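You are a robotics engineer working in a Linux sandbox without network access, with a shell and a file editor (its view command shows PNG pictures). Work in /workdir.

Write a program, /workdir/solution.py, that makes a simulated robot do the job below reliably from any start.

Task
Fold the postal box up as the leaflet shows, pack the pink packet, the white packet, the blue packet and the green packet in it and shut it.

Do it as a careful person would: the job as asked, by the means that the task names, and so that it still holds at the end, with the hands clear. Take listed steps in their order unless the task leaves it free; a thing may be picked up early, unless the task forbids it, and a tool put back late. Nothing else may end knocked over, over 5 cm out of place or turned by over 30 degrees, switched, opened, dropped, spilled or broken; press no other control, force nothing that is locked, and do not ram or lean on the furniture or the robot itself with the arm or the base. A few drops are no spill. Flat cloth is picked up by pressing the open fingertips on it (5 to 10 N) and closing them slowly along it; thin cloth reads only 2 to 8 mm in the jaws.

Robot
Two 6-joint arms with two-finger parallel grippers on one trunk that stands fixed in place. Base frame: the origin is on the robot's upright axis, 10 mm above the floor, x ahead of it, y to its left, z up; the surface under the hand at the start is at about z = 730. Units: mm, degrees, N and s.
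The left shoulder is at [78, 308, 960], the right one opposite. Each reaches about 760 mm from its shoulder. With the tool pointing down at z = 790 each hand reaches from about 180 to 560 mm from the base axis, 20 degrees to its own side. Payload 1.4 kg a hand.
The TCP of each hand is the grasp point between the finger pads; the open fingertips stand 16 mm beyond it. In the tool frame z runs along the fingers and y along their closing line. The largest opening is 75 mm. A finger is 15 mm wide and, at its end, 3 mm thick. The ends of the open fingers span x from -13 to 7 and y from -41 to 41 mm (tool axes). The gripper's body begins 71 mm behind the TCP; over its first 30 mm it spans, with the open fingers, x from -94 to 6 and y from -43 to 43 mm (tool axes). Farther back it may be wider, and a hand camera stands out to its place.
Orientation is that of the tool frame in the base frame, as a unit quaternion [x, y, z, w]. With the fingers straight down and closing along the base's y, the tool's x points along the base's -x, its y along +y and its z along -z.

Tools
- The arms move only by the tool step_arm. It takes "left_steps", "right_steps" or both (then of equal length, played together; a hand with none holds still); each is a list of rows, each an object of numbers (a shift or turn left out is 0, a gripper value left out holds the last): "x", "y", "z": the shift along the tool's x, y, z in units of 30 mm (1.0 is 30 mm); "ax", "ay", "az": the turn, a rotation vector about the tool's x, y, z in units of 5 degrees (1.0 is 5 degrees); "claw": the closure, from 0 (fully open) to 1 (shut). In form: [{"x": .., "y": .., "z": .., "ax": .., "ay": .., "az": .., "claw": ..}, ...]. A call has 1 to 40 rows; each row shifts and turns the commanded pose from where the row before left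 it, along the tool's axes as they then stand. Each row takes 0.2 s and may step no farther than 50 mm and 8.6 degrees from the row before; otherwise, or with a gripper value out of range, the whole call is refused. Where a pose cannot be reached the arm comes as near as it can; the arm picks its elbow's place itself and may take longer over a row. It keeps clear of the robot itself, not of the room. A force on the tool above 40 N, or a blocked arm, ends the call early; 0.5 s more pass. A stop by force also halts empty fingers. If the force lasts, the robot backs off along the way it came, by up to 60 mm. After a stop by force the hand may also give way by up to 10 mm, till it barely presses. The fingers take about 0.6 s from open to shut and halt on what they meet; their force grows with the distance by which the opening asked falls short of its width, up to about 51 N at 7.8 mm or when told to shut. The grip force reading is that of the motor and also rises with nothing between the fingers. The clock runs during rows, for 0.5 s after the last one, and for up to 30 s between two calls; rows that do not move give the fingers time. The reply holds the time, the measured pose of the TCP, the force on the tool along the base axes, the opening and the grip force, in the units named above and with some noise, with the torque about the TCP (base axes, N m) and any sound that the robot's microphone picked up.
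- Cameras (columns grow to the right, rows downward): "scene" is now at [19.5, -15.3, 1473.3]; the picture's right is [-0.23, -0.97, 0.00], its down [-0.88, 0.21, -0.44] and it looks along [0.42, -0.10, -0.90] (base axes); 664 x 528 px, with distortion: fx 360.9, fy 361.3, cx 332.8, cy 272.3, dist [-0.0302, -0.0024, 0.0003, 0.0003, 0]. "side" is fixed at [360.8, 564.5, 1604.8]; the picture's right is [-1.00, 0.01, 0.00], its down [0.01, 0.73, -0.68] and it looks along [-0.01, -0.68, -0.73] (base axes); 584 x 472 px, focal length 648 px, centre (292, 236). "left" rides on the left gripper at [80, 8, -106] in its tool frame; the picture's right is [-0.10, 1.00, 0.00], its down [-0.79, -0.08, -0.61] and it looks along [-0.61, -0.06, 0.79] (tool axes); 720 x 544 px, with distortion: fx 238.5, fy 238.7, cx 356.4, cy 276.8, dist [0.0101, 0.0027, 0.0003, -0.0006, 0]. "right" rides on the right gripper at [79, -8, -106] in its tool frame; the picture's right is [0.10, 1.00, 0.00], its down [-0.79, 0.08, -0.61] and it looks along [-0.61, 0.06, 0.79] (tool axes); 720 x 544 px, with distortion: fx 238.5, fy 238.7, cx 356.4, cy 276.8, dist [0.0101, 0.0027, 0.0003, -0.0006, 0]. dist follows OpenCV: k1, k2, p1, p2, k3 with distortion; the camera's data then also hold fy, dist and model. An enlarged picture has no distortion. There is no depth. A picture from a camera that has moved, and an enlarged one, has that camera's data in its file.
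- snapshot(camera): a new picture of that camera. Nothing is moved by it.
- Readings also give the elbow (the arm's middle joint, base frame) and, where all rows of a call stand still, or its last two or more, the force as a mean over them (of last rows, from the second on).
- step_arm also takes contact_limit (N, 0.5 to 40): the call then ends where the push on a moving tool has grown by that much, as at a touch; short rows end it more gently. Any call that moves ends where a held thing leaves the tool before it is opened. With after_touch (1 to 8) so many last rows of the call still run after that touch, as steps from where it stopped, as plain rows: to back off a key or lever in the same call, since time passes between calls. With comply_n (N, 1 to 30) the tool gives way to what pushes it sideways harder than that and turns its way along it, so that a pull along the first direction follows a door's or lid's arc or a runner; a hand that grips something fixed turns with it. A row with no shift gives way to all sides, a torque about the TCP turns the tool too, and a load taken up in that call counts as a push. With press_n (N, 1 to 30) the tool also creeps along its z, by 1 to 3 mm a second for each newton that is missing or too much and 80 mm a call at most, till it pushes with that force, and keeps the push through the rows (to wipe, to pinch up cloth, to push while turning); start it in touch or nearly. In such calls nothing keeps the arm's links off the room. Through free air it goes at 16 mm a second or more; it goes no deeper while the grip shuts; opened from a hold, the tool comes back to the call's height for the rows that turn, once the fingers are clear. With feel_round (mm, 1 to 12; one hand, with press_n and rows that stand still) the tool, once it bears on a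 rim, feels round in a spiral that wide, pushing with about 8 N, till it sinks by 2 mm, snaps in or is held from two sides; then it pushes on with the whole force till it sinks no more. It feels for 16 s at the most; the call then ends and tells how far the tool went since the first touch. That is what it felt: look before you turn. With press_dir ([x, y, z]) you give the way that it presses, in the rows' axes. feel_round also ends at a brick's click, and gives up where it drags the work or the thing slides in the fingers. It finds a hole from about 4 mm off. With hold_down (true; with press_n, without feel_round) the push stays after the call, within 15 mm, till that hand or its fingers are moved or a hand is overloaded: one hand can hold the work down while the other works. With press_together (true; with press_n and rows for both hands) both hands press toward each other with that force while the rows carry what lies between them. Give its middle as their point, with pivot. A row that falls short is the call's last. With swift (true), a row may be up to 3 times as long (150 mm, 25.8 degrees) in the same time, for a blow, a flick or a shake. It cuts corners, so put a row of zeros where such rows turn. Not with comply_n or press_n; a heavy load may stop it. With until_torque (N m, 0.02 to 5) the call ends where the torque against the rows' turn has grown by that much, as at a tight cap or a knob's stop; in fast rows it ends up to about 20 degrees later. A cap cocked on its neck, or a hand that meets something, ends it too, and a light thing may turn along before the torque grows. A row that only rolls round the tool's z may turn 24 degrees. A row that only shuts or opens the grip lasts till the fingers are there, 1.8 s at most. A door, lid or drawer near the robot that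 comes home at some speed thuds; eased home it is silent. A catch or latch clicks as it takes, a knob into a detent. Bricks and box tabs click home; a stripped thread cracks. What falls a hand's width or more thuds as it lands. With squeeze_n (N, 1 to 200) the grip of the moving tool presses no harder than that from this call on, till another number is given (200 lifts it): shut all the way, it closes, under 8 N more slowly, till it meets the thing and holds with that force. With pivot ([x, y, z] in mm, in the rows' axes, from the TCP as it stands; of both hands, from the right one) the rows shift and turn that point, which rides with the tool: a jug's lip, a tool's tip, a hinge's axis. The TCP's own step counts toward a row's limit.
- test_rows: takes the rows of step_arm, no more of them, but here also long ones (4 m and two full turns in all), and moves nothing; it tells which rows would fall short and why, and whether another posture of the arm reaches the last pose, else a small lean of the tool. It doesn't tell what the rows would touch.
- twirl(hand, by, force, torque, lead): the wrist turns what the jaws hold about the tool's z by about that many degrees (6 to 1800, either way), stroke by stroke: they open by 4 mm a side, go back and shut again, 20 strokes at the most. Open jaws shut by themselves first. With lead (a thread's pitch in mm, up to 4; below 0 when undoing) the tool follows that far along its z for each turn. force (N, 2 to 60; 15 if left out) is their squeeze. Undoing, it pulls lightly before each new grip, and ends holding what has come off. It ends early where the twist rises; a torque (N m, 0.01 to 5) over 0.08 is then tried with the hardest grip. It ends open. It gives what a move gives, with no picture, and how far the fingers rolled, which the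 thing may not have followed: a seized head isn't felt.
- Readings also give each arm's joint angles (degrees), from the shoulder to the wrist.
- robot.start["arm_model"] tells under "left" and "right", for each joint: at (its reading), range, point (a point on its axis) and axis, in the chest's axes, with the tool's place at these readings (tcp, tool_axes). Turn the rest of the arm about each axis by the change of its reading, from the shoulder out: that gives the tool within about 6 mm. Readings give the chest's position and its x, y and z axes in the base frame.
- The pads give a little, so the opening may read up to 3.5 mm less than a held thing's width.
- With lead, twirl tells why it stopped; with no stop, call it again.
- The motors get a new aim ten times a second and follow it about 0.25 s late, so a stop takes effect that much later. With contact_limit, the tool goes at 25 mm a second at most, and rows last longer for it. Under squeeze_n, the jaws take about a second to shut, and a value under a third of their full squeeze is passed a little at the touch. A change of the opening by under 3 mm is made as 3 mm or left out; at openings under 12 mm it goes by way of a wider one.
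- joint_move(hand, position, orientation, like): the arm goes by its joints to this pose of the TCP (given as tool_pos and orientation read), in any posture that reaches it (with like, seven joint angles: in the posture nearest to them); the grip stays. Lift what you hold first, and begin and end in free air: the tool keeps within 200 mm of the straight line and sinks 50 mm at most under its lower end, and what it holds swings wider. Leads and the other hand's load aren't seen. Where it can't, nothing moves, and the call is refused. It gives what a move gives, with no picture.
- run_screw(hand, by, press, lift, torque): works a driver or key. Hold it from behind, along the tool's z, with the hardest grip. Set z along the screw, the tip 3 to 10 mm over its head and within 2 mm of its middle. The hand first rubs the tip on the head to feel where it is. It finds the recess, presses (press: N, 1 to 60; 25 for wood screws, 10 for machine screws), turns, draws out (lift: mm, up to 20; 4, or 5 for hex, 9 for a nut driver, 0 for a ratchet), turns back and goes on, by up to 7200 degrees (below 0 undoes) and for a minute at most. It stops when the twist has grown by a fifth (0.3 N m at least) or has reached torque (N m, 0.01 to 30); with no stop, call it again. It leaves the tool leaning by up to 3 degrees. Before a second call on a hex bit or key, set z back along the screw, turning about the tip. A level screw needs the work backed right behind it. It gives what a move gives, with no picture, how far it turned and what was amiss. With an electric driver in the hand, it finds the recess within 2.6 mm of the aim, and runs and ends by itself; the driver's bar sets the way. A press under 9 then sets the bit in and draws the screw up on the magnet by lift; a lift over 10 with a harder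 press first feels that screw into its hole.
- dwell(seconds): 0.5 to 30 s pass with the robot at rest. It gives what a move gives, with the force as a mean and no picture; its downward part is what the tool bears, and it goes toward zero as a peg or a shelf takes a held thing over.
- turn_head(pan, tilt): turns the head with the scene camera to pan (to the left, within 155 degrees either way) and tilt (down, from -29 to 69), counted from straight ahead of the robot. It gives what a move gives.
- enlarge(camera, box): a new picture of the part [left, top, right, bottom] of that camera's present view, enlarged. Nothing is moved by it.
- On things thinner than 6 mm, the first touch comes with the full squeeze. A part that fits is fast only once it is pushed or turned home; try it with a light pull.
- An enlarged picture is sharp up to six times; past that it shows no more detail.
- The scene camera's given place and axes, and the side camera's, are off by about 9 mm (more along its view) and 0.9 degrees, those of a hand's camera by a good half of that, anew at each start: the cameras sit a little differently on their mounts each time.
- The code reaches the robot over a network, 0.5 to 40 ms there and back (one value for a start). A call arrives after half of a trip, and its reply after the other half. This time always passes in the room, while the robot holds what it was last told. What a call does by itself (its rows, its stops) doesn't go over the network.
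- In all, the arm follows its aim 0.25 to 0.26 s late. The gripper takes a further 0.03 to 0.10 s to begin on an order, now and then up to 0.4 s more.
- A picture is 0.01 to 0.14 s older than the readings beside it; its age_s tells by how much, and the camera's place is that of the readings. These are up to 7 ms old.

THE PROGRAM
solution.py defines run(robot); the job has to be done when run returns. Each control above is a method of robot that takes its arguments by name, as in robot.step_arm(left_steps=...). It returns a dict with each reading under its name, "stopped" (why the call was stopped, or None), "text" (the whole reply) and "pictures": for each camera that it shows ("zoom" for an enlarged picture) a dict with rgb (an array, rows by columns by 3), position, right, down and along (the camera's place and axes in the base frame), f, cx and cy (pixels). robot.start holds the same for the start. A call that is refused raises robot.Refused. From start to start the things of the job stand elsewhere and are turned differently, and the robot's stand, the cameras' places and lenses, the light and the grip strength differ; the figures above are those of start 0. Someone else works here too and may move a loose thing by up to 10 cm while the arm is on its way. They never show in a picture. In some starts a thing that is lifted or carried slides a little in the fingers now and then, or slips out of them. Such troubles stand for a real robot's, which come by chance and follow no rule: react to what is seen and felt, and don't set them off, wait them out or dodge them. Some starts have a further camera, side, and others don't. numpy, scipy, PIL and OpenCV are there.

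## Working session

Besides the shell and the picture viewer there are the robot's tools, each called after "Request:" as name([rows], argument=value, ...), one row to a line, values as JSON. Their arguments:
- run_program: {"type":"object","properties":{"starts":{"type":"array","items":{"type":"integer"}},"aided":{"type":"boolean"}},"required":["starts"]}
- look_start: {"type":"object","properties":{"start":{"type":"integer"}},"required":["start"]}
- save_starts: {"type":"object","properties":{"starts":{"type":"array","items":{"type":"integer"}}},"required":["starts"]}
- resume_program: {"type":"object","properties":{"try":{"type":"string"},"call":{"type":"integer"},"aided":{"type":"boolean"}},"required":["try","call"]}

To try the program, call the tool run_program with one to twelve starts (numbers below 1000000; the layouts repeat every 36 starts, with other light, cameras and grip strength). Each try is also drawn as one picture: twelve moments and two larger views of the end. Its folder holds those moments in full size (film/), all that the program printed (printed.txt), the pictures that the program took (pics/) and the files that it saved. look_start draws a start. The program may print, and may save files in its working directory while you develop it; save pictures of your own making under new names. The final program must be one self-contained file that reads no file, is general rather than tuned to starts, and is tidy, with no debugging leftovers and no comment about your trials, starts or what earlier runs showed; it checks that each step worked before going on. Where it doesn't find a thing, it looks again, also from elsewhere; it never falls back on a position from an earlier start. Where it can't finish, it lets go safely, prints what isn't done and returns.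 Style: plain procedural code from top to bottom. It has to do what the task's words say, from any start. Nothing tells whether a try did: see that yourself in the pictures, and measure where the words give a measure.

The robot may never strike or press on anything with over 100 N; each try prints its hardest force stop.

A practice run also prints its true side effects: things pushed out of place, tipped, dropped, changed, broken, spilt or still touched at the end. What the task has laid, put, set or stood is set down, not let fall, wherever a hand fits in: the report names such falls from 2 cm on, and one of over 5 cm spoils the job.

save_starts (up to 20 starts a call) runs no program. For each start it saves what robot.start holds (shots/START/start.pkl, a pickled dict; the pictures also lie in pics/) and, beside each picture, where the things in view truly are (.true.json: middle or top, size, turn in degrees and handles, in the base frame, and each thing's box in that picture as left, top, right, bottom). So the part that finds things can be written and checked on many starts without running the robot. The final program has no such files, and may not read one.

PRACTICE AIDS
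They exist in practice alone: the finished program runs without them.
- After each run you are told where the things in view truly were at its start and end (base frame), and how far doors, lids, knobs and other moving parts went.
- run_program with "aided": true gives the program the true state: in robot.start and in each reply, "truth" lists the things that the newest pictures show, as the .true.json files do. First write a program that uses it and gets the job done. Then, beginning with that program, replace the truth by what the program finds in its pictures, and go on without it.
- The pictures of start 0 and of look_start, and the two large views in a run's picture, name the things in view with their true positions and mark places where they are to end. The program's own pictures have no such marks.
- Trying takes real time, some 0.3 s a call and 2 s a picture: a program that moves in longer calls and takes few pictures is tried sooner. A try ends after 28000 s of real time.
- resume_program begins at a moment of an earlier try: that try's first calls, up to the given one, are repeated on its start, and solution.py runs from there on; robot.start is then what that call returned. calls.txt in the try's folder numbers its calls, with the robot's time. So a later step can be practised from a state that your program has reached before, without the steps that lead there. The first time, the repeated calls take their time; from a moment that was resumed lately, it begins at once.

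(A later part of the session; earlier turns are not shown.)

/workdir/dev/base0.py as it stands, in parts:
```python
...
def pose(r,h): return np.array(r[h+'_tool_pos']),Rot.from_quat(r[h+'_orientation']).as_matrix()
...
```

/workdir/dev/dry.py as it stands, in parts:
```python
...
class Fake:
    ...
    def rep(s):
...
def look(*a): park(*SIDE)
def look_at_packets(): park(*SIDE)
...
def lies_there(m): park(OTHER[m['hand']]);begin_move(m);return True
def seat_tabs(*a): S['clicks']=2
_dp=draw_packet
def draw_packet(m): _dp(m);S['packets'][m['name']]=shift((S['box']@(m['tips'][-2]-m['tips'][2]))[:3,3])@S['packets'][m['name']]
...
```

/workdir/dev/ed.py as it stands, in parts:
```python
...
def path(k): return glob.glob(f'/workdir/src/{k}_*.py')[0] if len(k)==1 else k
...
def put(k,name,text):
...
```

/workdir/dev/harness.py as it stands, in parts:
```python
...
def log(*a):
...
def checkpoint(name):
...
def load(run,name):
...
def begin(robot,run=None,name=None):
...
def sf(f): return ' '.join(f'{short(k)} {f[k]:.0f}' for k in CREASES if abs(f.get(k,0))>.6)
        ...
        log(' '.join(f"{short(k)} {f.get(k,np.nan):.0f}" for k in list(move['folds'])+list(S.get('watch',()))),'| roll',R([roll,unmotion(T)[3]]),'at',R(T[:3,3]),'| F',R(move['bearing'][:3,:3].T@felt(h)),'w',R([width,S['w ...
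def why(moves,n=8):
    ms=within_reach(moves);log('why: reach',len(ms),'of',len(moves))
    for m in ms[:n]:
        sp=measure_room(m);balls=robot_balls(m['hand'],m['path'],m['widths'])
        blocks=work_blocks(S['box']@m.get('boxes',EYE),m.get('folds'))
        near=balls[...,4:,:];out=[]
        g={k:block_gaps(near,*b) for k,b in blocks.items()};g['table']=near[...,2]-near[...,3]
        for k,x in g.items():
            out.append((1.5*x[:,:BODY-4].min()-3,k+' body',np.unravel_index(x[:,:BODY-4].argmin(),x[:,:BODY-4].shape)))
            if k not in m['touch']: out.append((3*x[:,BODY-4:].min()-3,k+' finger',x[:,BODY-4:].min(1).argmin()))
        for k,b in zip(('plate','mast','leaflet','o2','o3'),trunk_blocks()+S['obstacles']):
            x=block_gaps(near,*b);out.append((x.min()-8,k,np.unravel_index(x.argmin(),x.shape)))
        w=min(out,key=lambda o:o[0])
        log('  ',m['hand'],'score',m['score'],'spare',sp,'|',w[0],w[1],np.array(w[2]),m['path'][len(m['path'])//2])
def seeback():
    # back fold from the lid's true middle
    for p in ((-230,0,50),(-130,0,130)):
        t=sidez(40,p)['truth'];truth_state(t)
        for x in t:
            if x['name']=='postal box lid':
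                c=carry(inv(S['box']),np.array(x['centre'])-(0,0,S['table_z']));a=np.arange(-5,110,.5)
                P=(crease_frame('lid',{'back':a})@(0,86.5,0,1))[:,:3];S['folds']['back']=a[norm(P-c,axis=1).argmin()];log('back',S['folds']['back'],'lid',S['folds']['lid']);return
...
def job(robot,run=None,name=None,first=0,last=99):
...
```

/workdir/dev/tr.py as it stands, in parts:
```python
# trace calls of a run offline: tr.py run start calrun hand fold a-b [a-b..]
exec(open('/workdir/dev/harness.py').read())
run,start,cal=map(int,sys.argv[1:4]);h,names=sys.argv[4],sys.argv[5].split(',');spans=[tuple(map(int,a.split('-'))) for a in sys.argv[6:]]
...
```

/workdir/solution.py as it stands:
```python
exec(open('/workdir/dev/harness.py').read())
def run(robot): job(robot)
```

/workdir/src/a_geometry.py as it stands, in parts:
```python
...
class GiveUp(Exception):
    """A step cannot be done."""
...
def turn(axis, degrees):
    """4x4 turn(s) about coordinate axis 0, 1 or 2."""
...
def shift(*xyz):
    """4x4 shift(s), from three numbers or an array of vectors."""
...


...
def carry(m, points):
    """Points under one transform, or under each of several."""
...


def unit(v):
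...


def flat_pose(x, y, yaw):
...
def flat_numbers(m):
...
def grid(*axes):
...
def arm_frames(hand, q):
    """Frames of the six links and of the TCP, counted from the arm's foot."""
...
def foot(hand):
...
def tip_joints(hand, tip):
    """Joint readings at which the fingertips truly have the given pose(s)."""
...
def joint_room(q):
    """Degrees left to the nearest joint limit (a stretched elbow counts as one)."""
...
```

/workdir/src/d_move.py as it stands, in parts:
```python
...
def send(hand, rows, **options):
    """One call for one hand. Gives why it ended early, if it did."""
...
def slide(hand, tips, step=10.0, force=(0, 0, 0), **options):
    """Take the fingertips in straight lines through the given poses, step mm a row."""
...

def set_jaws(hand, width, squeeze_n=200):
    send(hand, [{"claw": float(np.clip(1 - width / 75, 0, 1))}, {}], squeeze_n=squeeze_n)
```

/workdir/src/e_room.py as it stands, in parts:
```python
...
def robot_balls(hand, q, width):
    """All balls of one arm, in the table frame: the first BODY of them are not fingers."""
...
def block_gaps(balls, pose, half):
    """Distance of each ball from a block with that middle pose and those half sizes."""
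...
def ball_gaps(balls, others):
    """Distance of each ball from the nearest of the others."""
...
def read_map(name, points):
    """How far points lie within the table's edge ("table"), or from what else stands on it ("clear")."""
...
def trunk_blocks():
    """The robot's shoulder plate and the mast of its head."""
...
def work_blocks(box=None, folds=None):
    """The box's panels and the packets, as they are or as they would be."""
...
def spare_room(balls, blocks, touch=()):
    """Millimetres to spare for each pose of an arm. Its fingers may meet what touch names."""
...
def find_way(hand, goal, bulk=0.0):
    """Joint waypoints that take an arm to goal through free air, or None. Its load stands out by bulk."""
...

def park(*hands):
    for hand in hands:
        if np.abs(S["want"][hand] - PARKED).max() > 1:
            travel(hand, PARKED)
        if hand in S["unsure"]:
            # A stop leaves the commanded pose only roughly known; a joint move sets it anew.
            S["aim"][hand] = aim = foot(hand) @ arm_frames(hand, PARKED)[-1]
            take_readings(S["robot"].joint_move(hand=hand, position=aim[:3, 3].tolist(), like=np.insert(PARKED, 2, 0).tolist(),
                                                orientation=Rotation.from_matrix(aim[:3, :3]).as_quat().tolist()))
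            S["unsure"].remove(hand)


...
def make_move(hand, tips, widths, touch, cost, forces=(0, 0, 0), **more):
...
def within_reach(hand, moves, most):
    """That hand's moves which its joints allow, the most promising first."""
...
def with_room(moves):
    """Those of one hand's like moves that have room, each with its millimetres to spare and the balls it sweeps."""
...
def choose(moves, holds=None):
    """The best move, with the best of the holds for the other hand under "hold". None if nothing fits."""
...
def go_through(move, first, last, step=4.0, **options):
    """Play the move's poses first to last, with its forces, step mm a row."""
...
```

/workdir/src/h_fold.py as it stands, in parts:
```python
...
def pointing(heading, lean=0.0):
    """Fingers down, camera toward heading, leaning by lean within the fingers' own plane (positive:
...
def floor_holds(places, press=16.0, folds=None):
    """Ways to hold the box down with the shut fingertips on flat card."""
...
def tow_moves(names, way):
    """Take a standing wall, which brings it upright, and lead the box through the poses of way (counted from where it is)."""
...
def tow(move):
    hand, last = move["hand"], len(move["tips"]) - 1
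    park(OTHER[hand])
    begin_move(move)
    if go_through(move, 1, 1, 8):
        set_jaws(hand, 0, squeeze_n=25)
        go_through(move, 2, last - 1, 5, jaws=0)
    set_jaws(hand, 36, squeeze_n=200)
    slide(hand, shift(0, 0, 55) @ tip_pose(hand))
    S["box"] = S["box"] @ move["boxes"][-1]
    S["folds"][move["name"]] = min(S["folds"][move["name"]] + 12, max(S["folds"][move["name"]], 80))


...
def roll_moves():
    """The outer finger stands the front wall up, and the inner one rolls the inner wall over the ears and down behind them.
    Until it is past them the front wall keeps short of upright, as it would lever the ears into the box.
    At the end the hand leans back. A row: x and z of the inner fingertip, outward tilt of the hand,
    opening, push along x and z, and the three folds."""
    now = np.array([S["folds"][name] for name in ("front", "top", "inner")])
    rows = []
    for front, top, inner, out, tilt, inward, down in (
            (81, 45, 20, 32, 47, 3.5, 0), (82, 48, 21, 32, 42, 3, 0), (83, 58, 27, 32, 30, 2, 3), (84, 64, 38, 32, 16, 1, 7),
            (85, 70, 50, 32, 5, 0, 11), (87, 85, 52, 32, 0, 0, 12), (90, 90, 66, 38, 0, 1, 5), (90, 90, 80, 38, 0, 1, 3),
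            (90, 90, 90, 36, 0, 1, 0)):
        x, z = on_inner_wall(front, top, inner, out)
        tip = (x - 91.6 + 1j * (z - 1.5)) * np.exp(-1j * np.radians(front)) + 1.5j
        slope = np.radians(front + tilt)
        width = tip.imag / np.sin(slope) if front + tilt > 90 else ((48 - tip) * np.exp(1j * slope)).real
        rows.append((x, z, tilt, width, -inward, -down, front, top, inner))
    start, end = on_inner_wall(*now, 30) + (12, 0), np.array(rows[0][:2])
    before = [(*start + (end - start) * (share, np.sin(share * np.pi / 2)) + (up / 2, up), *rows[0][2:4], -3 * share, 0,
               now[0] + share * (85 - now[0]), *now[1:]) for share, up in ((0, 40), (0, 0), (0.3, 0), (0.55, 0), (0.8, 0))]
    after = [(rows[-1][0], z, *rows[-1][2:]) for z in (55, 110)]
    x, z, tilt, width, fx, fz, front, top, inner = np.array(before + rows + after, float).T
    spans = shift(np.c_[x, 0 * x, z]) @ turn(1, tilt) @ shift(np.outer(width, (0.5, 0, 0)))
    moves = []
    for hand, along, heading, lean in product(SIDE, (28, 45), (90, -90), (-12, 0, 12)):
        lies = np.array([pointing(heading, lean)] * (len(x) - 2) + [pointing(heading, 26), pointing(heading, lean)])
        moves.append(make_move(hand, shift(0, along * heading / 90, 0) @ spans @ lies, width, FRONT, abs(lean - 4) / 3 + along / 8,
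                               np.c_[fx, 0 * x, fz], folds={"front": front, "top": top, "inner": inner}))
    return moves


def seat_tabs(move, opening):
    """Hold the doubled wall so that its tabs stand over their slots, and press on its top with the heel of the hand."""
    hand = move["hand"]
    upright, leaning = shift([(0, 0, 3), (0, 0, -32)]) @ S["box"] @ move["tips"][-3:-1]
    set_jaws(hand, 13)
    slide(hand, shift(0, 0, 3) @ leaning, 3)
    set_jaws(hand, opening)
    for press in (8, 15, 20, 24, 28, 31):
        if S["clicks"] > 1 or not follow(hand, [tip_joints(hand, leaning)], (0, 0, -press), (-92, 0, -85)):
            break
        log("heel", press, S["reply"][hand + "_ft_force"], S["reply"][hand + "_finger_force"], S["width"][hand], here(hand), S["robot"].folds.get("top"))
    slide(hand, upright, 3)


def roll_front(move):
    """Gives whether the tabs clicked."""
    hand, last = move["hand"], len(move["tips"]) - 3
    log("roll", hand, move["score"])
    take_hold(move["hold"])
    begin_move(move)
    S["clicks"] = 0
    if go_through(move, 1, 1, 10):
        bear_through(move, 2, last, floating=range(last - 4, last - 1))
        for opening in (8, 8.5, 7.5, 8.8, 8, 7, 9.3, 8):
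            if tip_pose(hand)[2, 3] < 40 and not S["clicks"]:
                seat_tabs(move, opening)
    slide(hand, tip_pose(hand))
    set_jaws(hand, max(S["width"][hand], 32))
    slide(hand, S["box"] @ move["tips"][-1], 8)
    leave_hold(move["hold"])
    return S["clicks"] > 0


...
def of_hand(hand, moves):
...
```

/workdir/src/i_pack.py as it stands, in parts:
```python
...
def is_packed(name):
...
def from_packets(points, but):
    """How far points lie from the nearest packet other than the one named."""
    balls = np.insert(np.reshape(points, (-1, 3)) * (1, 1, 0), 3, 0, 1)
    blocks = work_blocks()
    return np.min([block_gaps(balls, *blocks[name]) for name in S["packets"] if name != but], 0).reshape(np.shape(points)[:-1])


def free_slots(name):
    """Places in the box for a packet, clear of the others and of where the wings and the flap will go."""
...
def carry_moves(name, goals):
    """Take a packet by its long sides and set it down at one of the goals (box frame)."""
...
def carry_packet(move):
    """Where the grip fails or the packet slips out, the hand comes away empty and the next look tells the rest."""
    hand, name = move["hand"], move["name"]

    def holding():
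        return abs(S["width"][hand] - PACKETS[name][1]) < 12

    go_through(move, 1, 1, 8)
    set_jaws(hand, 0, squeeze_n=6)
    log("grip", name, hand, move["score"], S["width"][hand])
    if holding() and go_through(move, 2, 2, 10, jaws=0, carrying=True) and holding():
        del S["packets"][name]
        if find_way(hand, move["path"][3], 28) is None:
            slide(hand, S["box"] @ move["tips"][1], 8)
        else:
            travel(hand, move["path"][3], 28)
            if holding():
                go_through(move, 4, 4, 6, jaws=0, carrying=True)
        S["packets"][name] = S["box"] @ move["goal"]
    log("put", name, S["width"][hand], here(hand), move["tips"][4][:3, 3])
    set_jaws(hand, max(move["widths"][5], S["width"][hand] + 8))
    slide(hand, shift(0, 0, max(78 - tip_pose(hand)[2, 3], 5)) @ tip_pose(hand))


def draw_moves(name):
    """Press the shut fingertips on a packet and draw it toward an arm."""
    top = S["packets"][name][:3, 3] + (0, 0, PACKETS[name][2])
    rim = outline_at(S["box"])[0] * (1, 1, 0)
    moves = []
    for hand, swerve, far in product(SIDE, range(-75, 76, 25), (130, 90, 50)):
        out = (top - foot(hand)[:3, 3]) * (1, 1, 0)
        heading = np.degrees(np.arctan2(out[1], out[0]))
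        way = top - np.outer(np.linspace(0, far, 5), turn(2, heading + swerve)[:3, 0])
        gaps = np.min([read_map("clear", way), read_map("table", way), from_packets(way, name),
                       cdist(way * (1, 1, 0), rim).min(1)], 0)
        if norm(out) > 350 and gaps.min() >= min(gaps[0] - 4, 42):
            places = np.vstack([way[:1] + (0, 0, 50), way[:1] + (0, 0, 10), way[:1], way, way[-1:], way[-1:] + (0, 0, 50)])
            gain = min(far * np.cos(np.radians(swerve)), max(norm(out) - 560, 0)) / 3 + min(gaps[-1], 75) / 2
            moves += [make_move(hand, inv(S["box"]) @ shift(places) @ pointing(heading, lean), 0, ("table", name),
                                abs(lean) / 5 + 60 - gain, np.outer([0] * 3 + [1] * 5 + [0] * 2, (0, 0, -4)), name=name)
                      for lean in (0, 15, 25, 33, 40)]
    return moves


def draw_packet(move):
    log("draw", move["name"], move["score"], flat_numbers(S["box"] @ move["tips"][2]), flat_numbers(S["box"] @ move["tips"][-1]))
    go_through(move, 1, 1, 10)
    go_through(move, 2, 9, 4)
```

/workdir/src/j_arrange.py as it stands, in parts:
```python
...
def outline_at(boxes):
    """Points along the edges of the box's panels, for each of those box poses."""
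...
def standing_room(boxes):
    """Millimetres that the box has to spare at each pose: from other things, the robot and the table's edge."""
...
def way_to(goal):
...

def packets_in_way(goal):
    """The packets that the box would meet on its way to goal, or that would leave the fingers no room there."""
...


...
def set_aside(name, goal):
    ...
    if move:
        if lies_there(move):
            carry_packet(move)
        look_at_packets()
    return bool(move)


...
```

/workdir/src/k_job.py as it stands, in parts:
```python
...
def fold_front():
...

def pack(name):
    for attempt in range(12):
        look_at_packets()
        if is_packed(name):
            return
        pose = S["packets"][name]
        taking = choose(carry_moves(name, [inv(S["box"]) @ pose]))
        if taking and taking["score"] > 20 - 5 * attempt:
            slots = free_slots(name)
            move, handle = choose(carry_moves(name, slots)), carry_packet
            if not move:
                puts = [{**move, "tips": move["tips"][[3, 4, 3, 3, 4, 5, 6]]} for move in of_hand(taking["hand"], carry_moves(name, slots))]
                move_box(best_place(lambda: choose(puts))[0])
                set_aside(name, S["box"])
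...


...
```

```bash
cd /workdir/dev; cat > /tmp/e.py <<'EOF'
from ed import *
s=open(path('j')).read()
s=s[:s.index('def packets_in_way')]+'''def swept_to(goal):
    """Balls for the room that the box takes on its way to goal."""
    way = way_to(goal)
    inner = carry(way, grid((-200, -130, -60, 0, 60), (-60, 0, 60), [0]))
    return np.insert(np.concatenate([outline_at(way), inner], 1), 3, np.c_[[14] * (len(way) - 1) + [24]], 2).reshape(-1, 4)


def packets_in_way(balls):
    blocks = work_blocks()
    return [name for name in S["packets"] if not is_packed(name) and block_gaps(balls, *blocks[name]).min() < 0]


def free_spots(name, balls):
    """Spots on the table for a packet that are clear of the balls, and what each costs either hand."""
    spots = MAP[(S["table"] > 50) & (S["clear"] > 58) & (MAP[..., 0] > 230)]
    spots = spots[from_packets(spots, name) > 62]
    handy = np.interp(cdist(spots, swept_to(flat_pose(*HANDY))[::3, :3]).min(1), (50, 170), (25, 0))
    costs = np.array([handy + np.interp(norm(spots[:, :2] - foot(hand)[:2, 3], axis=1), (200, 300, 560, 660, 680), (40, 0, 0, 25, 99))
                      for hand in SIDE])
    spots, costs = spots[costs.min(0) < 90], costs[:, costs.min(0) < 90]
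    free = ball_gaps(np.insert(spots, 3, 45, 1), balls[balls[:, 2] - balls[:, 3] < 45]) > 0
    return spots[free], costs[:, free]


def aside_move(name, balls):
    """The best way to put a packet down clear of the balls."""
    spots, all_costs = free_spots(name, balls)
    moves = []
    for hand, costs in zip(SIDE, all_costs):
        for _ in range(4):
            if (costs < 90).any():
                i = costs.argmin()
                x, y = spots[i, :2] - foot(hand)[:2, 3]
                place = inv(S["box"]) @ flat_pose(*spots[i, :2], np.degrees(np.arctan2(y, x)))
                moves += [{**move, "cost": move["cost"] + costs[i]} for move in of_hand(hand, carry_moves(name, [place]))]
                costs[norm(spots - spots[i], axis=1) < 60] = np.inf
    return choose(moves)


def shift_box(pose):
    """Note that the box, with what is packed in it, now stands at pose."""
    S["packets"] = {name: pose @ inv(S["box"]) @ own if is_packed(name) else own for name, own in S["packets"].items()}
    S["box"] = pose


def rate_place(plan, goal, needed):
    """How well plan() would do with the box at goal, and the room that has to be cleared of packets for it."""
    here, packets, swept = S["box"], S["packets"], swept_to(goal)
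    best = -99, swept
    for gone in (set(packets), set(packets_in_way(swept))):
        S["packets"] = {name: pose for name, pose in packets.items() if name not in gone or name == needed or is_packed(name)}
        shift_box(goal)
        move = plan()
        S["box"], S["packets"] = here, packets
        if not move:
            break
        balls = np.vstack([swept, move["balls"].reshape(-1, 4) + (0, 0, 0, 12)])
        blocking = gone & set(packets_in_way(balls)) - {needed}
        if needed not in packets_in_way(swept) and all(len(free_spots(name, balls)[0]) > 40 * len(blocking) - 35 for name in blocking):
            best = max(best, (min(move["score"], 50) - 7 * len(blocking), balls), key=lambda option: option[0])
        if blocking == set(packets_in_way(swept)):
            break
    return best


def standing_walls():
    return [name for name in ("left side", "right side", "front") if S["folds"][name] > 52]


def best_place(plan, needed):
    """The rating of the box pose at which plan() does best, that pose, and the room to clear for it.
    Poses are tried far apart at first, and then round the best so far."""
    places = HANDY + grid(np.arange(-120, 161, 20), np.arange(-220, 161, 20), np.arange(-48, 25, 6))
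    places = np.vstack([flat_numbers(S["box"]), places[(standing_room(flat_pose(*places.T)) > 0) & bool(standing_walls())]])
    boxes, scaled = flat_pose(*places.T), places * (1, 0.6, 3)
    corners = read_map("table", carry(boxes, grid((-90, 90), (-105, 105), [0]))).min(1)
    costs = 0.15 * np.maximum(10 - corners, 0) + 0.04 * norm(scaled - HANDY * (1, 0.6, 3), axis=1)
    crowding = sum(cdist(carry(boxes, [(40, 0, 0)])[:, 0], [pose[:3, 3]])[:, 0] < 190 for pose in S["packets"].values())
    ratings, rooms, untried = {}, {}, np.full(len(places), 200.0)
    while len(ratings) < 70 and untried.max() > 0 and max(ratings.values(), default=0) < 42 - len(ratings) / 4:
        best = max(ratings, key=ratings.get, default=0)
        near_best = len(ratings) % 20 > 11 and ratings[best] > -50
        pull = 3 * costs + 12 * crowding + near_best * norm(scaled - scaled[best], axis=1) * 0.9
        i = np.where(untried > 0, untried - pull, -np.inf).argmax() if ratings else 0
        room = standing_room(way_to(boxes[i]))
        untried[i] = 0
        if room.min() >= min(room[0], 0):
            untried = np.minimum(untried, norm(scaled - scaled[i], axis=1))
            rating, rooms[i] = rate_place(plan, boxes[i], needed)
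            ratings[i] = rating - costs[i] - 4 * (i > 0)
    best = max(ratings, key=ratings.get)
    log("place", places[best], ratings[best], len(ratings), "overhang", -corners[best])
    return ratings[best] + costs[0], boxes[best], rooms[best]


def clear_room(balls, needed):
    for _ in range(10):
        look_at_packets()
        move = next(filter(None, (aside_move(name, balls) for name in packets_in_way(balls) if name != needed)), None)
        if not move:
            break
        log("aside", move["name"], flat_numbers(S["packets"][move["name"]]), move["hand"], flat_numbers(S["box"] @ move["goal"]), round(move["score"]))
        carry_packet(move)


def move_box(goal):
    """Tow the box to goal by one of its standing walls, if need be in stages."""
    for _ in range(4):
        way = inv(S["box"]) @ way_to(goal)
        if norm(flat_numbers(way[-1]) * (1, 1, 3)) < 12:
            break
        move = next(filter(None, (choose(tow_moves(standing_walls(), way[1:int(share * len(way)) + 2])) for share in (1, 0.6, 0.3))), None)
        log("tow", flat_numbers(S["box"]), move and (move["hand"], flat_numbers(S["box"] @ move["boxes"][-1]), round(move["score"])), packets_in_way(swept_to(goal)))
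        if move:
            tow(move)
            look(move["name"])


def arrange(plan, fair=25, needed=None):
    """The move that plan() chooses. Where it finds none that rates fair, the box is first given a better place,
    and packets other than the one needed are set aside."""
    move = plan()
    for _ in range(3):
        if move and move["score"] > fair:
            break
        rating, goal, room = best_place(plan, needed)
        if rating < (move["score"] - 6 if move else -50):
            break
        clear_room(room, needed)
        move_box(goal)
        move, fair = plan(), min(fair, rating - 10)
    if not move:
        raise GiveUp("the arms find no room for the next step")
    return move
'''
open(path('j'),'w').write(s)
rep('h','S["box"] = S["box"] @ move["boxes"][-1]','shift_box(S["box"] @ move["boxes"][-1])')
rep('i','''    go_through(move, 1, 1, 8)
    set_jaws(hand, 0, squeeze_n=6)''','''    if not lies_there(move):
        return
    go_through(move, 1, 1, 8)
    set_jaws(hand, 0, squeeze_n=6)''')
rep('i','''    go_through(move, 1, 1, 10)
    go_through(move, 2, 9, 4)''','''    if lies_there(move):
        go_through(move, 1, 1, 10)
        go_through(move, 2, 9, 4)''')
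rep('i','''    return np.min([block_gaps(balls, *blocks[name]) for name in S["packets"] if name != but], 0).reshape(np.shape(points)[:-1])''',
'''    gaps = [block_gaps(balls, *blocks[name]) for name in S["packets"] if name != but]
    return np.min([np.full(len(balls), 999), *gaps], 0).reshape(np.shape(points)[:-1])''')
put('k','pack','''
def pack(name):
    """A packet that no hand can take where it lies is drawn nearer first."""
    for _ in range(10):
        look_at_packets()
        if is_packed(name):
            return
        try:
            carry_packet(arrange(lambda: choose(carry_moves(name, free_slots(name))), 5, name))
        except GiveUp:
            draw_packet(arrange(lambda: choose(draw_moves(name)), 5, name))
    raise GiveUp(f"the {name} packet is not in the box")
''')
EOF
PYTHONPATH=. python3 /tmp/e.py; cd ..
cat > dev/dryall <<'EOF'
#!/bin/bash
cd /workdir; export OMP_NUM_THREADS=1 OPENBLAS_NUM_THREADS=1
echo "$@" | xargs -n1 -P2 python3 dev/dry.py L 2>&1 | sort -n | tail -40
EOF
cat > dev/do <<'EOF'
#!/bin/bash
grep -v -e land -e CHECK -e ' nip ' -e ' put ' -e ' grip ' /tmp/dry/$1/o.txt | cut -c1-110 | sed 's/array//; s/^\[[0-9]*\] //' | uniq | tail -${2:-60}
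EOF
chmod +x dev/dryall dev/do; dev/dryall 26 11 0 24; dev/do 26
```

```text
0 42 s place 2 tow 2 aside 2 draw 0 low push22 lead30 push38 | [333] GIVEUP the left arm finds no free way ['4']
11 75 s place 6 tow 4 aside 2 draw 0 low push13 lead29 push38 | [643] GIVEUP the arms find no room for the next step ['10']
24 136 s place 5 tow 4 aside 2 draw 0 low push16 lead30 nip37 | [349] GIVEUP the arms find no room for the next step ['4']
26 83 s place 7 tow 5 aside 2 draw 0 low push16 lead30 lift30 | [650] GIVEUP the arms find no room for the next step ['10']
lift right 58.6
lift right 59.8
place [330. -70.  72.] 41.5 7 overhang -28.3
tow [ 392. -134.   49.] ('right', ([330., -70.,  72.]), 57) []
lift right 59.8
DONE 0 fold the sides up 2
push left 45.3
DONE 1 fold the left front ear in 3
push left 44.5
DONE 2 fold the right front ear in 4
push right 44.2
DONE 3 fold the left back ear in 5
place [470. -70.  36.] 27.3 59 overhang -142.1
aside white [575. 146.  58.] left [560.  290.   -1.1] 32
tow [330. -70.  72.] ('right', ([470., -70.,  36.]), 57) []
push left 43.9
DONE 4 fold the right back ear in 68
place [370. -30.  48.] 41.6 6 overhang -50.0
aside blue [488. 225. -59.] left [550.  200.  -11.5] 33
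tow [470. -70.  36.] ('left', ([370., -30.,  48.]), 60) []
lift left 53.5
push left 34.3
lead left 30.2
place [310. -30.  84.] 17.5 70 overhang 31.6
tow [370. -30.  48.] ('right', ([310., -30.,  84.]), 60) []
roll left 32.7
DONE 5 roll the front wall over the ears 75
lift right 44.6
lift right 44.9
place [490.  50.  60.] 42.6 14 overhang -70.7
tow [310. -30.  84.] ('left', ([490.,  50.,  60.]), 53) []
lift right 56.4
lift right 58.1
lift right 30.3
lift right 41.1
DONE 6 fold the lid's flap and wings 77
lead right 43.5
push right 15.6
DONE 7 fold the back wall up 79
DONE 8 pack the pink packet 79
DONE 9 pack the white packet 79
DONE 10 pack the blue packet 79
place [490.  50.  60.] -102.4 70 overhang -70.7
GIVEUP the arms find no room for the next step
```

```bash
cd /workdir; python3 - <<'EOF'
import re
s=open('dev/harness.py').read()
a=s.index('def why(');b=s.index('def seeback')
s=s[:a]+'''def why(moves,holds=None):
    from collections import Counter
    for h in SIDE:
        ms=within_reach(h,moves,240);ok=with_room(ms);c=Counter()
        for m in ms[:60]:
            balls=robot_balls(h,m['path'],m['widths']);near=balls[...,4:,:];out=[]
            g={k:block_gaps(near,*b) for k,b in work_blocks(S['box']@m.get('boxes',EYE),m.get('folds')).items()};g['table']=near[...,2]-near[...,3]
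            for k,x in g.items():
                out.append((1.5*x[:,:BODY-4].min()-3,k+' body'))
                if k not in m['touch']: out.append((3*x[:,BODY-4:].min()-3,k+' finger'))
            for k,b in zip(('plate','mast','leaflet'),trunk_blocks()+S['obstacles']): out.append((block_gaps(near,*b).min()-8,k))
            if min(out)[0]<12: c[min(out)[1]]+=1
        log('why',h,'reach',len(ms),'top',ms and round(ms[0]['score']),'room',len(ok),'best',ok and round(max(m['score']+m['spare'] for m in ok)),dict(c),'holds',holds and len(with_room(within_reach(OTHER[h],holds,300))))
def dry(s,name='end'): S.update(pickle.load(open(f'/tmp/dry/{s}/ck_{name}.pkl','rb'))[1])
'''+s[b:]
open('dev/harness.py','w').write(s)
EOF
cat > /tmp/t.py <<'EOF'
exec(open('/workdir/dev/harness.py').read())
for s in (26,11):
    dry(s);m=draw_moves('green');print(len(m),flat_numbers(S['packets']['green']));why(m)
H=floor_holds(grid((-55, -25), (-40, 0, 40)), 18)
dry(24);print(flat_numbers(S['box']));why(roll_moves(),H)
dry(0);print(flat_numbers(S['box']),S['q'],sf(S['folds']))
dry(26,'s4');S['folds'].update(front=40,top=52,inner=18);S['packets']={};S['obstacles']=[];S['table'][:]=99;M=roll_moves()
for h in (36,54,72,90):
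    print(h,end=': ')
    for x in (310,370,430,490):
        for y in (90,30,-30,-90,-150):
            S['box']=flat_pose(x,y,h);m=choose(M,H);print('.' if not m else max(int(m['score']/10),0),end='')
        print(end=' ')
    print()
S['box']=flat_pose(430,30,72);why(M,H)
EOF
python3 /tmp/t.py; dev/do 0 5; dev/do 24 6
```

```text
140 [718.  30.  75.]
why left reach 0 top [] room 0 best [] {} holds None
why right reach 0 top [] room 0 best [] {} holds None
150 [672. -32. 108.]
why left reach 0 top [] room 0 best [] {} holds None
why right reach 0 top [] room 0 best [] {} holds None
[ 370. -130.   42.]
why left reach 0 top [] room 0 best [] {} holds 241
why right reach 0 top [] room 0 best [] {} holds 148
[ 370. -210.   42.] {'left': array([ 70.4,  67.8,  38. ,  50.2, 104.2, -13.6]), 'right': array([  7.3,  17.8, 127.4,   5.1,  71.3,  60.1])} front 48 top 55 inner 15 RS 80 RFE 78 RBE 78 LS 79 LFE 78 LBE 78
36: ..... ..... ..... ..... 
54: 22... ..... ..... ..... 
72: 442.. 32... ..... ..... 
90: 33231 432.. 2.... ..... 
why left reach 0 top [] room 0 best [] {} holds 238
why right reach 0 top [] room 0 best [] {} holds 208
tow [ 490. -150.   36.] ('right', ([ 370., -210.,   42.]), 60) []
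lift right 55.3
push left 22.0
lead right 30.5
GIVEUP the left arm finds no free way
tow [450. -50.  30.] ('left', ([ 370., -130.,   42.]), 60) ['pink', 'white']
lift left 51.6
push left 16.0
lead left 30.2
place [ 370. -130.   42.] -105.0 70 overhang -72.1
GIVEUP the arms find no room for the next step
```

```bash
cd /workdir/dev; cp -r ../src src_088; cat > /tmp/e.py <<'EOF'
from ed import *
rep('h',"At the end the hand leans back. A row: x and z of the inner fingertip, outward tilt of the hand,\n    opening,","A row: x and z of the inner fingertip, outward tilt of the hand, opening,")
rep('h',"after = [(rows[-1][0], z, *rows[-1][2:]) for z in (55, 110)]","after = [(72, 110, 0, 32, *rows[-1][4:])]")
s=open(path('h')).read()
a=s.index('    moves = []\n    for hand, along, heading, lean in product(SIDE, (28, 45)');b=s.index('def seat_tabs')
s=s[:a]+'''    return [make_move(hand, shift(0, along, 0) @ spans @ pointing(heading, lean), width, FRONT, abs(lean) / 3 + abs(along) / 8,
                      np.c_[fx, 0 * x, fz], folds={"front": front, "top": top, "inner": inner})
            for hand, along, heading, lean in product(SIDE, (0, -22, 22, -45, 45), (90, -90), (-25, -12, 0, 12))]


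'''+s[b:]
open(path('h'),'w').write(s)
put('h','seat_tabs','''
def seat_tabs(move, opening):
    """Stroke down the doubled wall, with the fingers so far apart that the tabs stand over their slots."""
    hand, low = move["hand"], S["box"] @ move["tips"][-2]
    set_jaws(hand, 13)
    slide(hand, shift(0, 0, 14) @ low, 4)
    log("open", S["width"][hand], here(hand), [S["robot"].folds.get(k) for k in ("front", "top", "inner")])
    set_jaws(hand, opening)
    log("shut", opening, S["width"][hand], S["reply"][hand + "_finger_force"], [S["robot"].folds.get(k) for k in ("front", "top", "inner")])
    slide(hand, low, 1.5, (0, 0, -7))
    log("down", S["width"][hand], S["reply"][hand + "_finger_force"], here(hand), [S["robot"].folds.get(k) for k in ("front", "top", "inner")])
    slide(hand, low)
''')
rep('h','''hand, last = move["hand"], len(move["tips"]) - 3
    log("roll"''','''hand, last = move["hand"], len(move["tips"]) - 2
    log("roll"''')
rep('h',"(8, 8.5, 7.5, 8.8, 8, 7, 9.3, 8)","(8.7, 8.4, 9, 8.7, 8.1, 8.7)")
put('i','draw_moves','''
def draw_moves(name):
    """Press the shut fingertips on a packet and draw it toward an arm."""
    top = S["packets"][name][:3, 3] + (0, 0, PACKETS[name][2])
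    rim = outline_at(S["box"])[0] * (1, 1, 0)
    edges = carry(LIES, FINGER_EDGES)
    lowest = edges[np.arange(len(LIES)), edges[..., 2].argmin(1)]
    lies = (shift(-lowest) @ LIES)[norm(lowest, axis=1) < 10]
    moves = []
    for hand, swerve, far in product(SIDE, range(-75, 76, 25), (140, 100, 50)):
        out = (top - foot(hand)[:3, 3]) * (1, 1, 0)
        way = top - np.outer(np.linspace(0, far, 5), carry(turn(2, swerve), unit(out)))
        gaps = np.min([read_map("clear", way), read_map("table", way), from_packets(way, name),
                       cdist(way * (1, 1, 0), rim).min(1)], 0)
        if norm(out) > 350 and gaps.min() >= min(gaps[0] - 4, 42):
            places = shift(way[[0, 0, 0, 0, 1, 2, 3, 4, 4, 4]] + np.outer([45, 10, *[0] * 7, 45], (0, 0, 1)) - 6 * unit(out))
            gain = min(far * np.cos(np.radians(swerve)), max(norm(out) - 540, 0)) / 3 + min(gaps[-1], 75) / 2
            moves += [make_move(hand, inv(S["box"]) @ places @ lie, 0, ("table", name), 20 * (1 + lie[2, 2]) + 50 - gain,
                                np.outer([0] * 3 + [1] * 5 + [0] * 2, (0, 0, -4)), name=name)
                      for lie in lies[joint_room(tip_joints(hand, places[2] @ lies)) > 2][:60]]
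    return moves
''')
EOF
PYTHONPATH=. python3 /tmp/e.py; cd ..; cat > solution.py <<'EOF'
exec(open('/workdir/dev/harness.py').read())
def run(robot):
    robot=begin(robot,86,592)
    try:
        S['tries']=1
        fold_front();checkpoint('front');S['trace']=0
    except GiveUp as e: log('GIVEUP',e)
EOF
python3 dev/dry.py 100
```

```text
[592] roll left 45.9
[621] CHECKPOINT front
 dry time 0.8
```

Request:
resume_program(try="086_start25", call=592, aided=true)

```text
start 25: the program ran to its end; ended at 1251 s after 62 calls; force stops 0; side effects: none; picture: runs/089_start25/film.png
truly, at the start (base frame, mm): postal box middle [399.0, -1.0, 736.0], turned 151.0 degrees; packet middle [579.0, 335.0, 748.0], turned -2.0 degrees; postal box inside top [398.0, -2.0, 738.0], turned 151.0 degrees; packet middle [517.0, 255.0, 744.0], turned 3.0 degrees; packet middle [587.0, 162.0, 745.0], turned -153.0 degrees; packet middle [694.0, 255.0, 749.0], turned -61.0 degrees; postal box back wall middle [344.0, -103.0, 736.0], turned to -0.0 degrees (shut 90.0, open 0.0); postal box right back ear middle [229.0, -40.0, 736.0], turned to 0.0 degrees (shut 90.0, open 0.0); postal box lid middle [291.0, -200.0, 736.0], turned to 0.0 degrees (shut 90.0, open 0.0); postal box right side middle [284.0, 61.0, 736.0], turned to 0.0 degrees (shut 90.0, open 0.0); postal box right lid wing middle [183.0, -145.0, 736.0], turned to 0.0 degrees (shut 90.0, open 0.0); postal box left back ear middle [459.0, -164.0, 736.0], turned to 0.0 degrees (shut 90.0, open 0.0); postal box left side middle [514.0, -63.0, 736.0], turned to 0.0 degrees (shut 90.0, open 0.0); postal box right front ear middle [340.0, 165.0, 736.0], turned to -0.0 degrees (shut 90.0, open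 0.0); postal box left lid wing middle [395.0, -260.0, 736.0], turned to 0.0 degrees (shut 90.0, open 0.0); postal box front wall middle [454.0, 101.0, 736.0], turned to -0.0 degrees (shut 90.0, open 0.0)
truly, at the end (base frame, mm): postal box middle [337.0, 24.0, 736.0], turned 163.0 degrees; packet middle [579.0, 335.0, 748.0], turned -2.0 degrees; postal box inside top [336.0, 23.0, 738.0], turned 163.0 degrees; packet middle [483.0, 356.0, 744.0], turned 10.0 degrees; packet middle [535.0, 438.0, 745.0], turned -161.0 degrees; packet middle [694.0, 255.0, 749.0], turned -61.0 degrees; plywood divider middle [93.0, -647.0, 793.0], turned -127.0 degrees; plywood divider middle [71.0, -677.0, 793.0], turned -127.0 degrees; postal box lid flap middle [240.0, -294.0, 736.0], turned to 0.1 degrees (shut 90.0, open 0.0); plywood divider middle [48.0, -708.0, 793.0], turned -127.0 degrees; plywood divider middle [25.0, -738.0, 793.0], turned -127.0 degrees; divider holder middle [48.0, -708.0, 747.0], turned -127.0 degrees; postal box left lid wing middle [386.0, -230.0, 736.0], turned to 0.1 degrees (shut 90.0, open 0.0); postal box lid middle [271.0, -192.0, 736.0], turned to 0.1 degrees (shut 90.0, open 0.0)
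truly, parts that move: postal box back wall turns from 90 (shut) to 0 (open) degrees: -0 at the start, -0.1 to 1.2 on the way, -0.1 at the end; postal box right back ear turns from 90 (shut) to 0 (open) degrees: 0 at the start, 0 to 85.8 on the way, 85.6 at the end; postal box lid turns from 90 (shut) to 0 (open) degrees: 0 at the start, 0 to 0.1 on the way, 0.1 at the end; postal box right side turns from 90 (shut) to 0 (open) degrees: 0 at the start, 0 to 90 on the way, 88.7 at the end; postal box right lid wing turns from 90 (shut) to 0 (open) degrees: 0 at the start, 0 to 0 on the way, 0 at the end; postal box left back ear turns from 90 (shut) to 0 (open) degrees: 0 at the start, 0 to 82.6 on the way, 82.5 at the end; postal box left side turns from 90 (shut) to 0 (open) degrees: 0 at the start, 0 to 90 on the way, 88.7 at the end; postal box right front ear turns from 90 (shut) to 0 (open) degrees: -0 at the start, -0 to 110.5 on the way, 89.6 at the end
```

```bash
cd /workdir; dev/o
```

```text
/workdir/runs/089_start25
[592] roll left 45.9
[613] STOPPED stopped in row 3 (left hand): the held thing left the tool
[614] STOPPED stopped in row 1 (left hand): the held thing left the tool
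[619] open 13.5 [87.9 20.7 26.6] [89.8, 69.6, 108.6]
[620] STOPPED stopped in row 2 (left hand): the held thing left the tool
[620] shut 8.7 8.5 54.1 [90.1, 69.4, 110.6]
[621] down 8.5 54.9 [90.  20.8 26. ] [90.1, 69.4, 110.6]
[624] open 13.0 [87.2 20.7 22.7] [89.3, 71.0, 102.6]
[625] shut 8.4 9.5 19.9 [89.9, 69.4, 109.2]
[626] down 8.7 33.2 [89.  20.2 18.2] [89.9, 75.1, 105.2]
[629] open 12.7 [88.3 20.3 25.1] [89.6, 75.0, 103.9]
[630] STOPPED stopped in row 2 (left hand): the held thing left the tool
[630] shut 9 8.6 54.2 [89.8, 75.2, 105.1]
[631] down 8.5 53.6 [88.6 20.5 24.2] [89.9, 75.4, 105.0]
[634] open 12.5 [89.4 21.  27.4] [89.6, 75.3, 103.6]
[635] STOPPED stopped in row 2 (left hand): the held thing left the tool
[635] shut 8.7 8.6 53.7 [89.7, 75.8, 104.5]
[636] down 8.6 54.2 [88.1 21.4 26. ] [89.8, 75.8, 104.5]
[639] open 12.6 [88.6 20.9 27. ] [89.6, 75.7, 103.1]
[640] shut 8.1 9.2 12.0 [89.7, 75.8, 104.4]
[641] TEXT heard: click, click
[641] down 9.4 12.0 [88.4 20.4 25.3] [89.6, 80.2, 100.2]
[654] look [327.  29.  73.] err [ 0.8  0.1 -0.3] 0.84 0.65 front 90/90 top 80/80 inner 99/99
[654] CHECKPOINT front
```

```bash
cd /workdir/dev; cat > /tmp/e.py <<'EOF'
from ed import *
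put('h','seat_tabs','''
def seat_tabs(move, opening):
    """Stroke down the doubled wall, with the fingers so far apart that the tabs stand over their slots."""
    hand, low = move["hand"], S["box"] @ move["tips"][-2]
    set_jaws(hand, 13)
    slide(hand, shift(0, 0, 14) @ low, 4)
    set_jaws(hand, opening)
    log("shut", opening, S["width"][hand], S["reply"][hand + "_finger_force"], [S["robot"].folds.get(k) for k in ("front", "top", "inner")])
    slide(hand, low, 1.5, (0, 0, -min(3 + 0.6 * S["reply"][hand + "_finger_force"], 16)), jaws=opening)
    log("down", S["width"][hand], S["reply"][hand + "_finger_force"], here(hand), [S["robot"].folds.get(k) for k in ("front", "top", "inner")])
    slide(hand, low)
''')
rep('h',"(8.7, 8.4, 9, 8.7, 8.1, 8.7)","(8.3, 8, 8.6, 7.7, 8.2, 9, 7.2) * 2")
rep('h','log("shut", opening','log("pinch", opening')
put('d','set_jaws','''
def set_jaws(hand, width, squeeze_n=200):
    for _ in range(3):
        if not send(hand, [{"claw": float(np.clip(1 - width / 75, 0, 1))}, {}], squeeze_n=squeeze_n):
            break
''')
EOF
PYTHONPATH=. python3 /tmp/e.py; cd ..; cat > solution.py <<'EOF'
exec(open('/workdir/dev/harness.py').read())
def run(robot): job(robot)
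EOF
dev/dryall 26 11 0 24 1 20; dev/do 26 6
```

```text
0 41 s place 2 tow 2 aside 2 draw 0 low push22 lead30 push38 | [333] GIVEUP the left arm finds no free way ['4']
1 47 s place 4 tow 4 aside 3 draw 0 low push7 push23 lead27 | ok ['12']
11 106 s place 9 tow 8 aside 0 draw 1 low push9 lead29 shut37 | ok ['12']
20 36 s place 4 tow 3 aside 0 draw 1 low push8 lead24 push33 | ok ['12']
24 233 s place 9 tow 8 aside 3 draw 1 low push4 push16 lead30 | ok ['12']
26 77 s place 5 tow 4 aside 2 draw 1 low push10 lead30 push34 | ok ['12']
DONE 10 pack the blue packet 74
place [430.  50.  72.] -100.2 70 overhang -22.4
draw green 79.4 [ 717.1   37.7 -120. ] [ 622.1  140.6 -120. ]
DONE 11 pack the green packet 75
shut right 42.3
DONE 12 shut the lid 77
```

```bash
cd /workdir; cat > /tmp/t.py <<'EOF'
exec(open('/workdir/dev/harness.py').read())
dry(0)
for h in SIDE:
    t=time.time();w=find_way(h,PARKED);b=robot_balls(h,S['q'][h],S['width'][h]);print(h,w,time.time()-t,spare_room(b,work_blocks()),block_gaps(b[4:],*trunk_blocks()[0]).min(),ball_gaps(b,robot_balls(OTHER[h],S['q'][OTHER[h]],75)).min())
S['q']['right']=PARKED;S['aim']['right']=foot('right')@arm_frames('right',PARKED)[-1];print(find_way('left',PARKED))
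EOF
python3 /tmp/t.py
```

```text
left None 5.683929920196533 56.9327565282712 64.9327565282712 8.287508037153486
right [array([  6.1,  11.2, 121.9,   6.8,  74.3,  76.8]), array([  3.9,   5.1, 120.5,  17.2,  73.8,  85.1]), array([-41.9,  -5.1,  79.2,  81. ,  81.9,  -6.1]), array([-45.,   0.,  85.,  82.,  90.,   0.])] 0.08079314231872559 65.73977809806135 147.76861743656488 8.287508037153486
[array([-45.,   0.,  85.,  82.,  90.,   0.])]
```

```bash
cd /workdir/dev; python3 - <<'EOF'
from ed import *
rep('e','''def park(*hands):
    for hand in hands:''','''def park(*hands):
    for hand in sorted(hands, key=lambda hand: find_way(hand, PARKED) is None):''')
EOF
cd ..; (nice -n 19 dev/dryall 0 2 3 4 5 6 7 8 9 10 12 13 14 15 16 17 18 19 21 22 23 25 27 28 29 30 31 32 33 34 35 > /tmp/dryall.txt 2>&1 &)
```

```text
(no output)
```

Request:
run_program(starts=[62,37], aided=true)

```text
start 62: the program ran to its end; ended at 2499 s after 1385 calls; force stops 1, the hardest at 40 N; side effects: none; picture: runs/090_start62/film.png
truly, at the start (base frame, mm): postal box middle [392.0, -134.0, 750.0], turned 139.0 degrees; packet middle [717.0, 242.0, 761.0], turned -20.0 degrees; postal box inside top [391.0, -135.0, 751.0], turned 139.0 degrees; packet middle [575.0, 146.0, 758.0], turned 58.0 degrees; packet middle [488.0, 225.0, 759.0], turned -59.0 degrees; packet middle [718.0, 30.0, 762.0], turned 75.0 degrees; postal box right side middle [294.0, -48.0, 750.0], turned to 0.0 degrees (shut 90.0, open 0.0); postal box right back ear middle [218.0, -135.0, 750.0], turned to 0.0 degrees (shut 90.0, open 0.0); postal box back wall middle [316.0, -221.0, 750.0], turned to -0.0 degrees (shut 90.0, open 0.0); postal box right front ear middle [371.0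, 41.0, 750.0], turned to -0.0 degrees (shut 90.0, open 0.0); postal box right lid wing middle [150.0, -227.0, 750.0], turned to 0.0 degrees (shut 90.0, open 0.0); postal box front wall middle [468.0, -46.0, 750.0], turned to -0.0 degrees (shut 90.0, open 0.0); postal box lid middle [244.0, -304.0, 750.0], turned to 0.0 degrees (shut 90.0, open 0.0); postal box left side middle [491.0, -219.0, 750.0], turned to 0.0 degrees (shut 90.0, open 0.0); postal box left back ear middle [415.0, -306.0, 750.0], turned to 0.0 degrees (shut 90.0, open 0.0); postal box wall top middle [486.0, -25.0, 750.0], turned to -0.0 degrees (shut 90.0, open 0.0)
truly, at the end (base frame, mm): postal box middle [436.0, 27.0, 750.0], turned 163.0 degrees; packet middle [405.0, 62.0, 764.0], turned -16.0 degrees; postal box inside top [435.0, 25.0, 751.0], turned 163.0 degrees; packet middle [372.0, -2.0, 761.0], turned -18.0 degrees; packet middle [483.0, 36.0, 762.0], turned -17.0 degrees; packet middle [729.0, 25.0, 762.0], turned 67.0 degrees; postal box left front ear middle [536.0, 89.0, 774.0], turned to 89.9 degrees (shut 90.0, open 0.0); postal box wall top middle [462.0, 112.0, 798.0], turned to 78.7 degrees (shut 90.0, open 0.0); postal box front wall middle [462.0, 115.0, 774.0], turned to 89.5 degrees (shut 90.0, open 0.0); postal box inner wall middle [460.0, 108.0, 775.0], turned to 100.3 degrees (shut 90.0, open 0.0); postal box left side middle [538.0, -4.0, 774.0], turned to 88.5 degrees (shut 90.0, open 0.0); link plug middle [757.0, 291.0, 755.0], turned -132.0 degrees; postal box right front ear middle [387.0, 134.0, 774.0], turned to 89.6 degrees (shut 90.0, open 0.0); postal box left back ear middle [486.0, -85.0, 774.0], turned to 80.7 degrees (shut 90.0, open 0.0); link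 lead middle [697.0, 381.0, 751.0]; link plug middle [792.0, 330.0, 755.0], turned -132.0 degrees
truly, parts that move: postal box right side turns from 90 (shut) to 0 (open) degrees: 0 at the start, 0 to 136.9 on the way, 89.1 at the end; postal box right back ear turns from 90 (shut) to 0 (open) degrees: 0 at the start, -4.7 to 157.4 on the way, 83.1 at the end; postal box back wall turns from 90 (shut) to 0 (open) degrees: -0 at the start, -0.3 to 83.1 on the way, 25.1 at the end; postal box right front ear turns from 90 (shut) to 0 (open) degrees: -0 at the start, -4.7 to 141.3 on the way, 89.6 at the end; postal box right lid wing turns from 90 (shut) to 0 (open) degrees: 0 at the start, 0 to 172 on the way, 90.8 at the end; postal box front wall turns from 90 (shut) to 0 (open) degrees: -0 at the start, -0.3 to 94.2 on the way, 89.5 at the end; postal box lid turns from 90 (shut) to 0 (open) degrees: 0 at the start, -0.1 to 26.9 on the way, 7.4 at the end; postal box left side turns from 90 (shut) to 0 (open) degrees: 0 at the start, 0 to 136.9 on the way, 88.5 at the end

start 37: the program ran to its end; ended at 2367 s after 1340 calls; force stops 3, the hardest at 48 N; side effects: none; picture: runs/090_start37/film.png
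truly, at the start (base frame, mm): postal box middle [476.0, -260.0, 744.0], turned 141.0 degrees; packet middle [399.0, 42.0, 755.0], turned 30.0 degrees; postal box inside top [474.0, -262.0, 745.0], turned 141.0 degrees; packet middle [424.0, 184.0, 752.0], turned 123.0 degrees; packet middle [516.0, 144.0, 753.0], turned 81.0 degrees; packet middle [565.0, 23.0, 756.0], turned 109.0 degrees; postal box right side middle [374.0, -178.0, 744.0], turned to 0.0 degrees (shut 90.0, open 0.0); postal box right front ear middle [448.0, -87.0, 744.0], turned to -0.0 degrees (shut 90.0, open 0.0); postal box right back ear middle [302.0, -268.0, 744.0], turned to 0.0 degrees (shut 90.0, open 0.0); link lead middle [482.0, 393.0, 745.0]; postal box front wall middle [548.0, -171.0, 744.0], turned to -0.0 degrees (shut 90.0, open 0.0); postal box back wall middle [403.0, -350.0, 744.0], turned to -0.0 degrees (shut 90.0, open 0.0); postal box wall top middle [566.0, -149.0, 744.0], turned to -0.0 degrees (shut 90.0, open 0.0); postal box inner wall middle [583.0, -128.0, 744.0], turned to -0.0 degrees (shut 90.0, open 0.0); link lead middle [470.0, 279.0, 745.0]; postal box right lid wing middle [237.0, -363.0, 744.0], turned to 0.0 degrees (shut 90.0, open 0.0)
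truly, at the end (base frame, mm): postal box middle [540.0, -76.0, 744.0], turned 151.0 degrees; packet middle [426.0, 603.0, 755.0], turned 38.0 degrees; postal box inside top [540.0, -77.0, 745.0], turned 151.0 degrees; packet middle [424.0, 184.0, 752.0], turned 123.0 degrees; packet middle [572.0, 99.0, 753.0], turned 70.0 degrees; packet middle [529.0, 592.0, 756.0], turned -148.0 degrees; postal box lid flap middle [392.0, -342.0, 834.0], turned to 53.0 degrees (shut 90.0, open 0.0); link lead middle [482.0, 393.0, 745.0]; postal box right lid wing middle [345.0, -214.0, 802.0], turned to 86.5 degrees (shut 90.0, open 0.0); postal box lid middle [434.0, -268.0, 783.0], turned to 13.0 degrees (shut 90.0, open 0.0); link lead middle [470.0, 279.0, 745.0]; postal box left lid wing middle [524.0, -314.0, 802.0], turned to 91.2 degrees (shut 90.0, open 0.0)
truly, parts that move: postal box right side turns from 90 (shut) to 0 (open) degrees: 0 at the start, 0 to 137.9 on the way, 88.4 at the end; postal box right front ear turns from 90 (shut) to 0 (open) degrees: -0 at the start, -6.4 to 141.7 on the way, 89.9 at the end; postal box right back ear turns from 90 (shut) to 0 (open) degrees: 0 at the start, -6.3 to 144.6 on the way, 77.8 at the end; postal box front wall turns from 90 (shut) to 0 (open) degrees: -0 at the start, -0.1 to 94.5 on the way, 89.7 at the end; postal box back wall turns from 90 (shut) to 0 (open) degrees: -0 at the start, -0.3 to 27 on the way, 8.8 at the end; postal box wall top turns from 90 (shut) to 0 (open) degrees: -0 at the start, -0.8 to 92 on the way, 74.4 at the end; postal box inner wall turns from 90 (shut) to 0 (open) degrees: -0 at the start, -0.2 to 111.3 on the way, 104.5 at the end; postal box right lid wing turns from 90 (shut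) to 0 (open) degrees: 0 at the start, 0 to 171.1 on the way, 86.5 at the end
```

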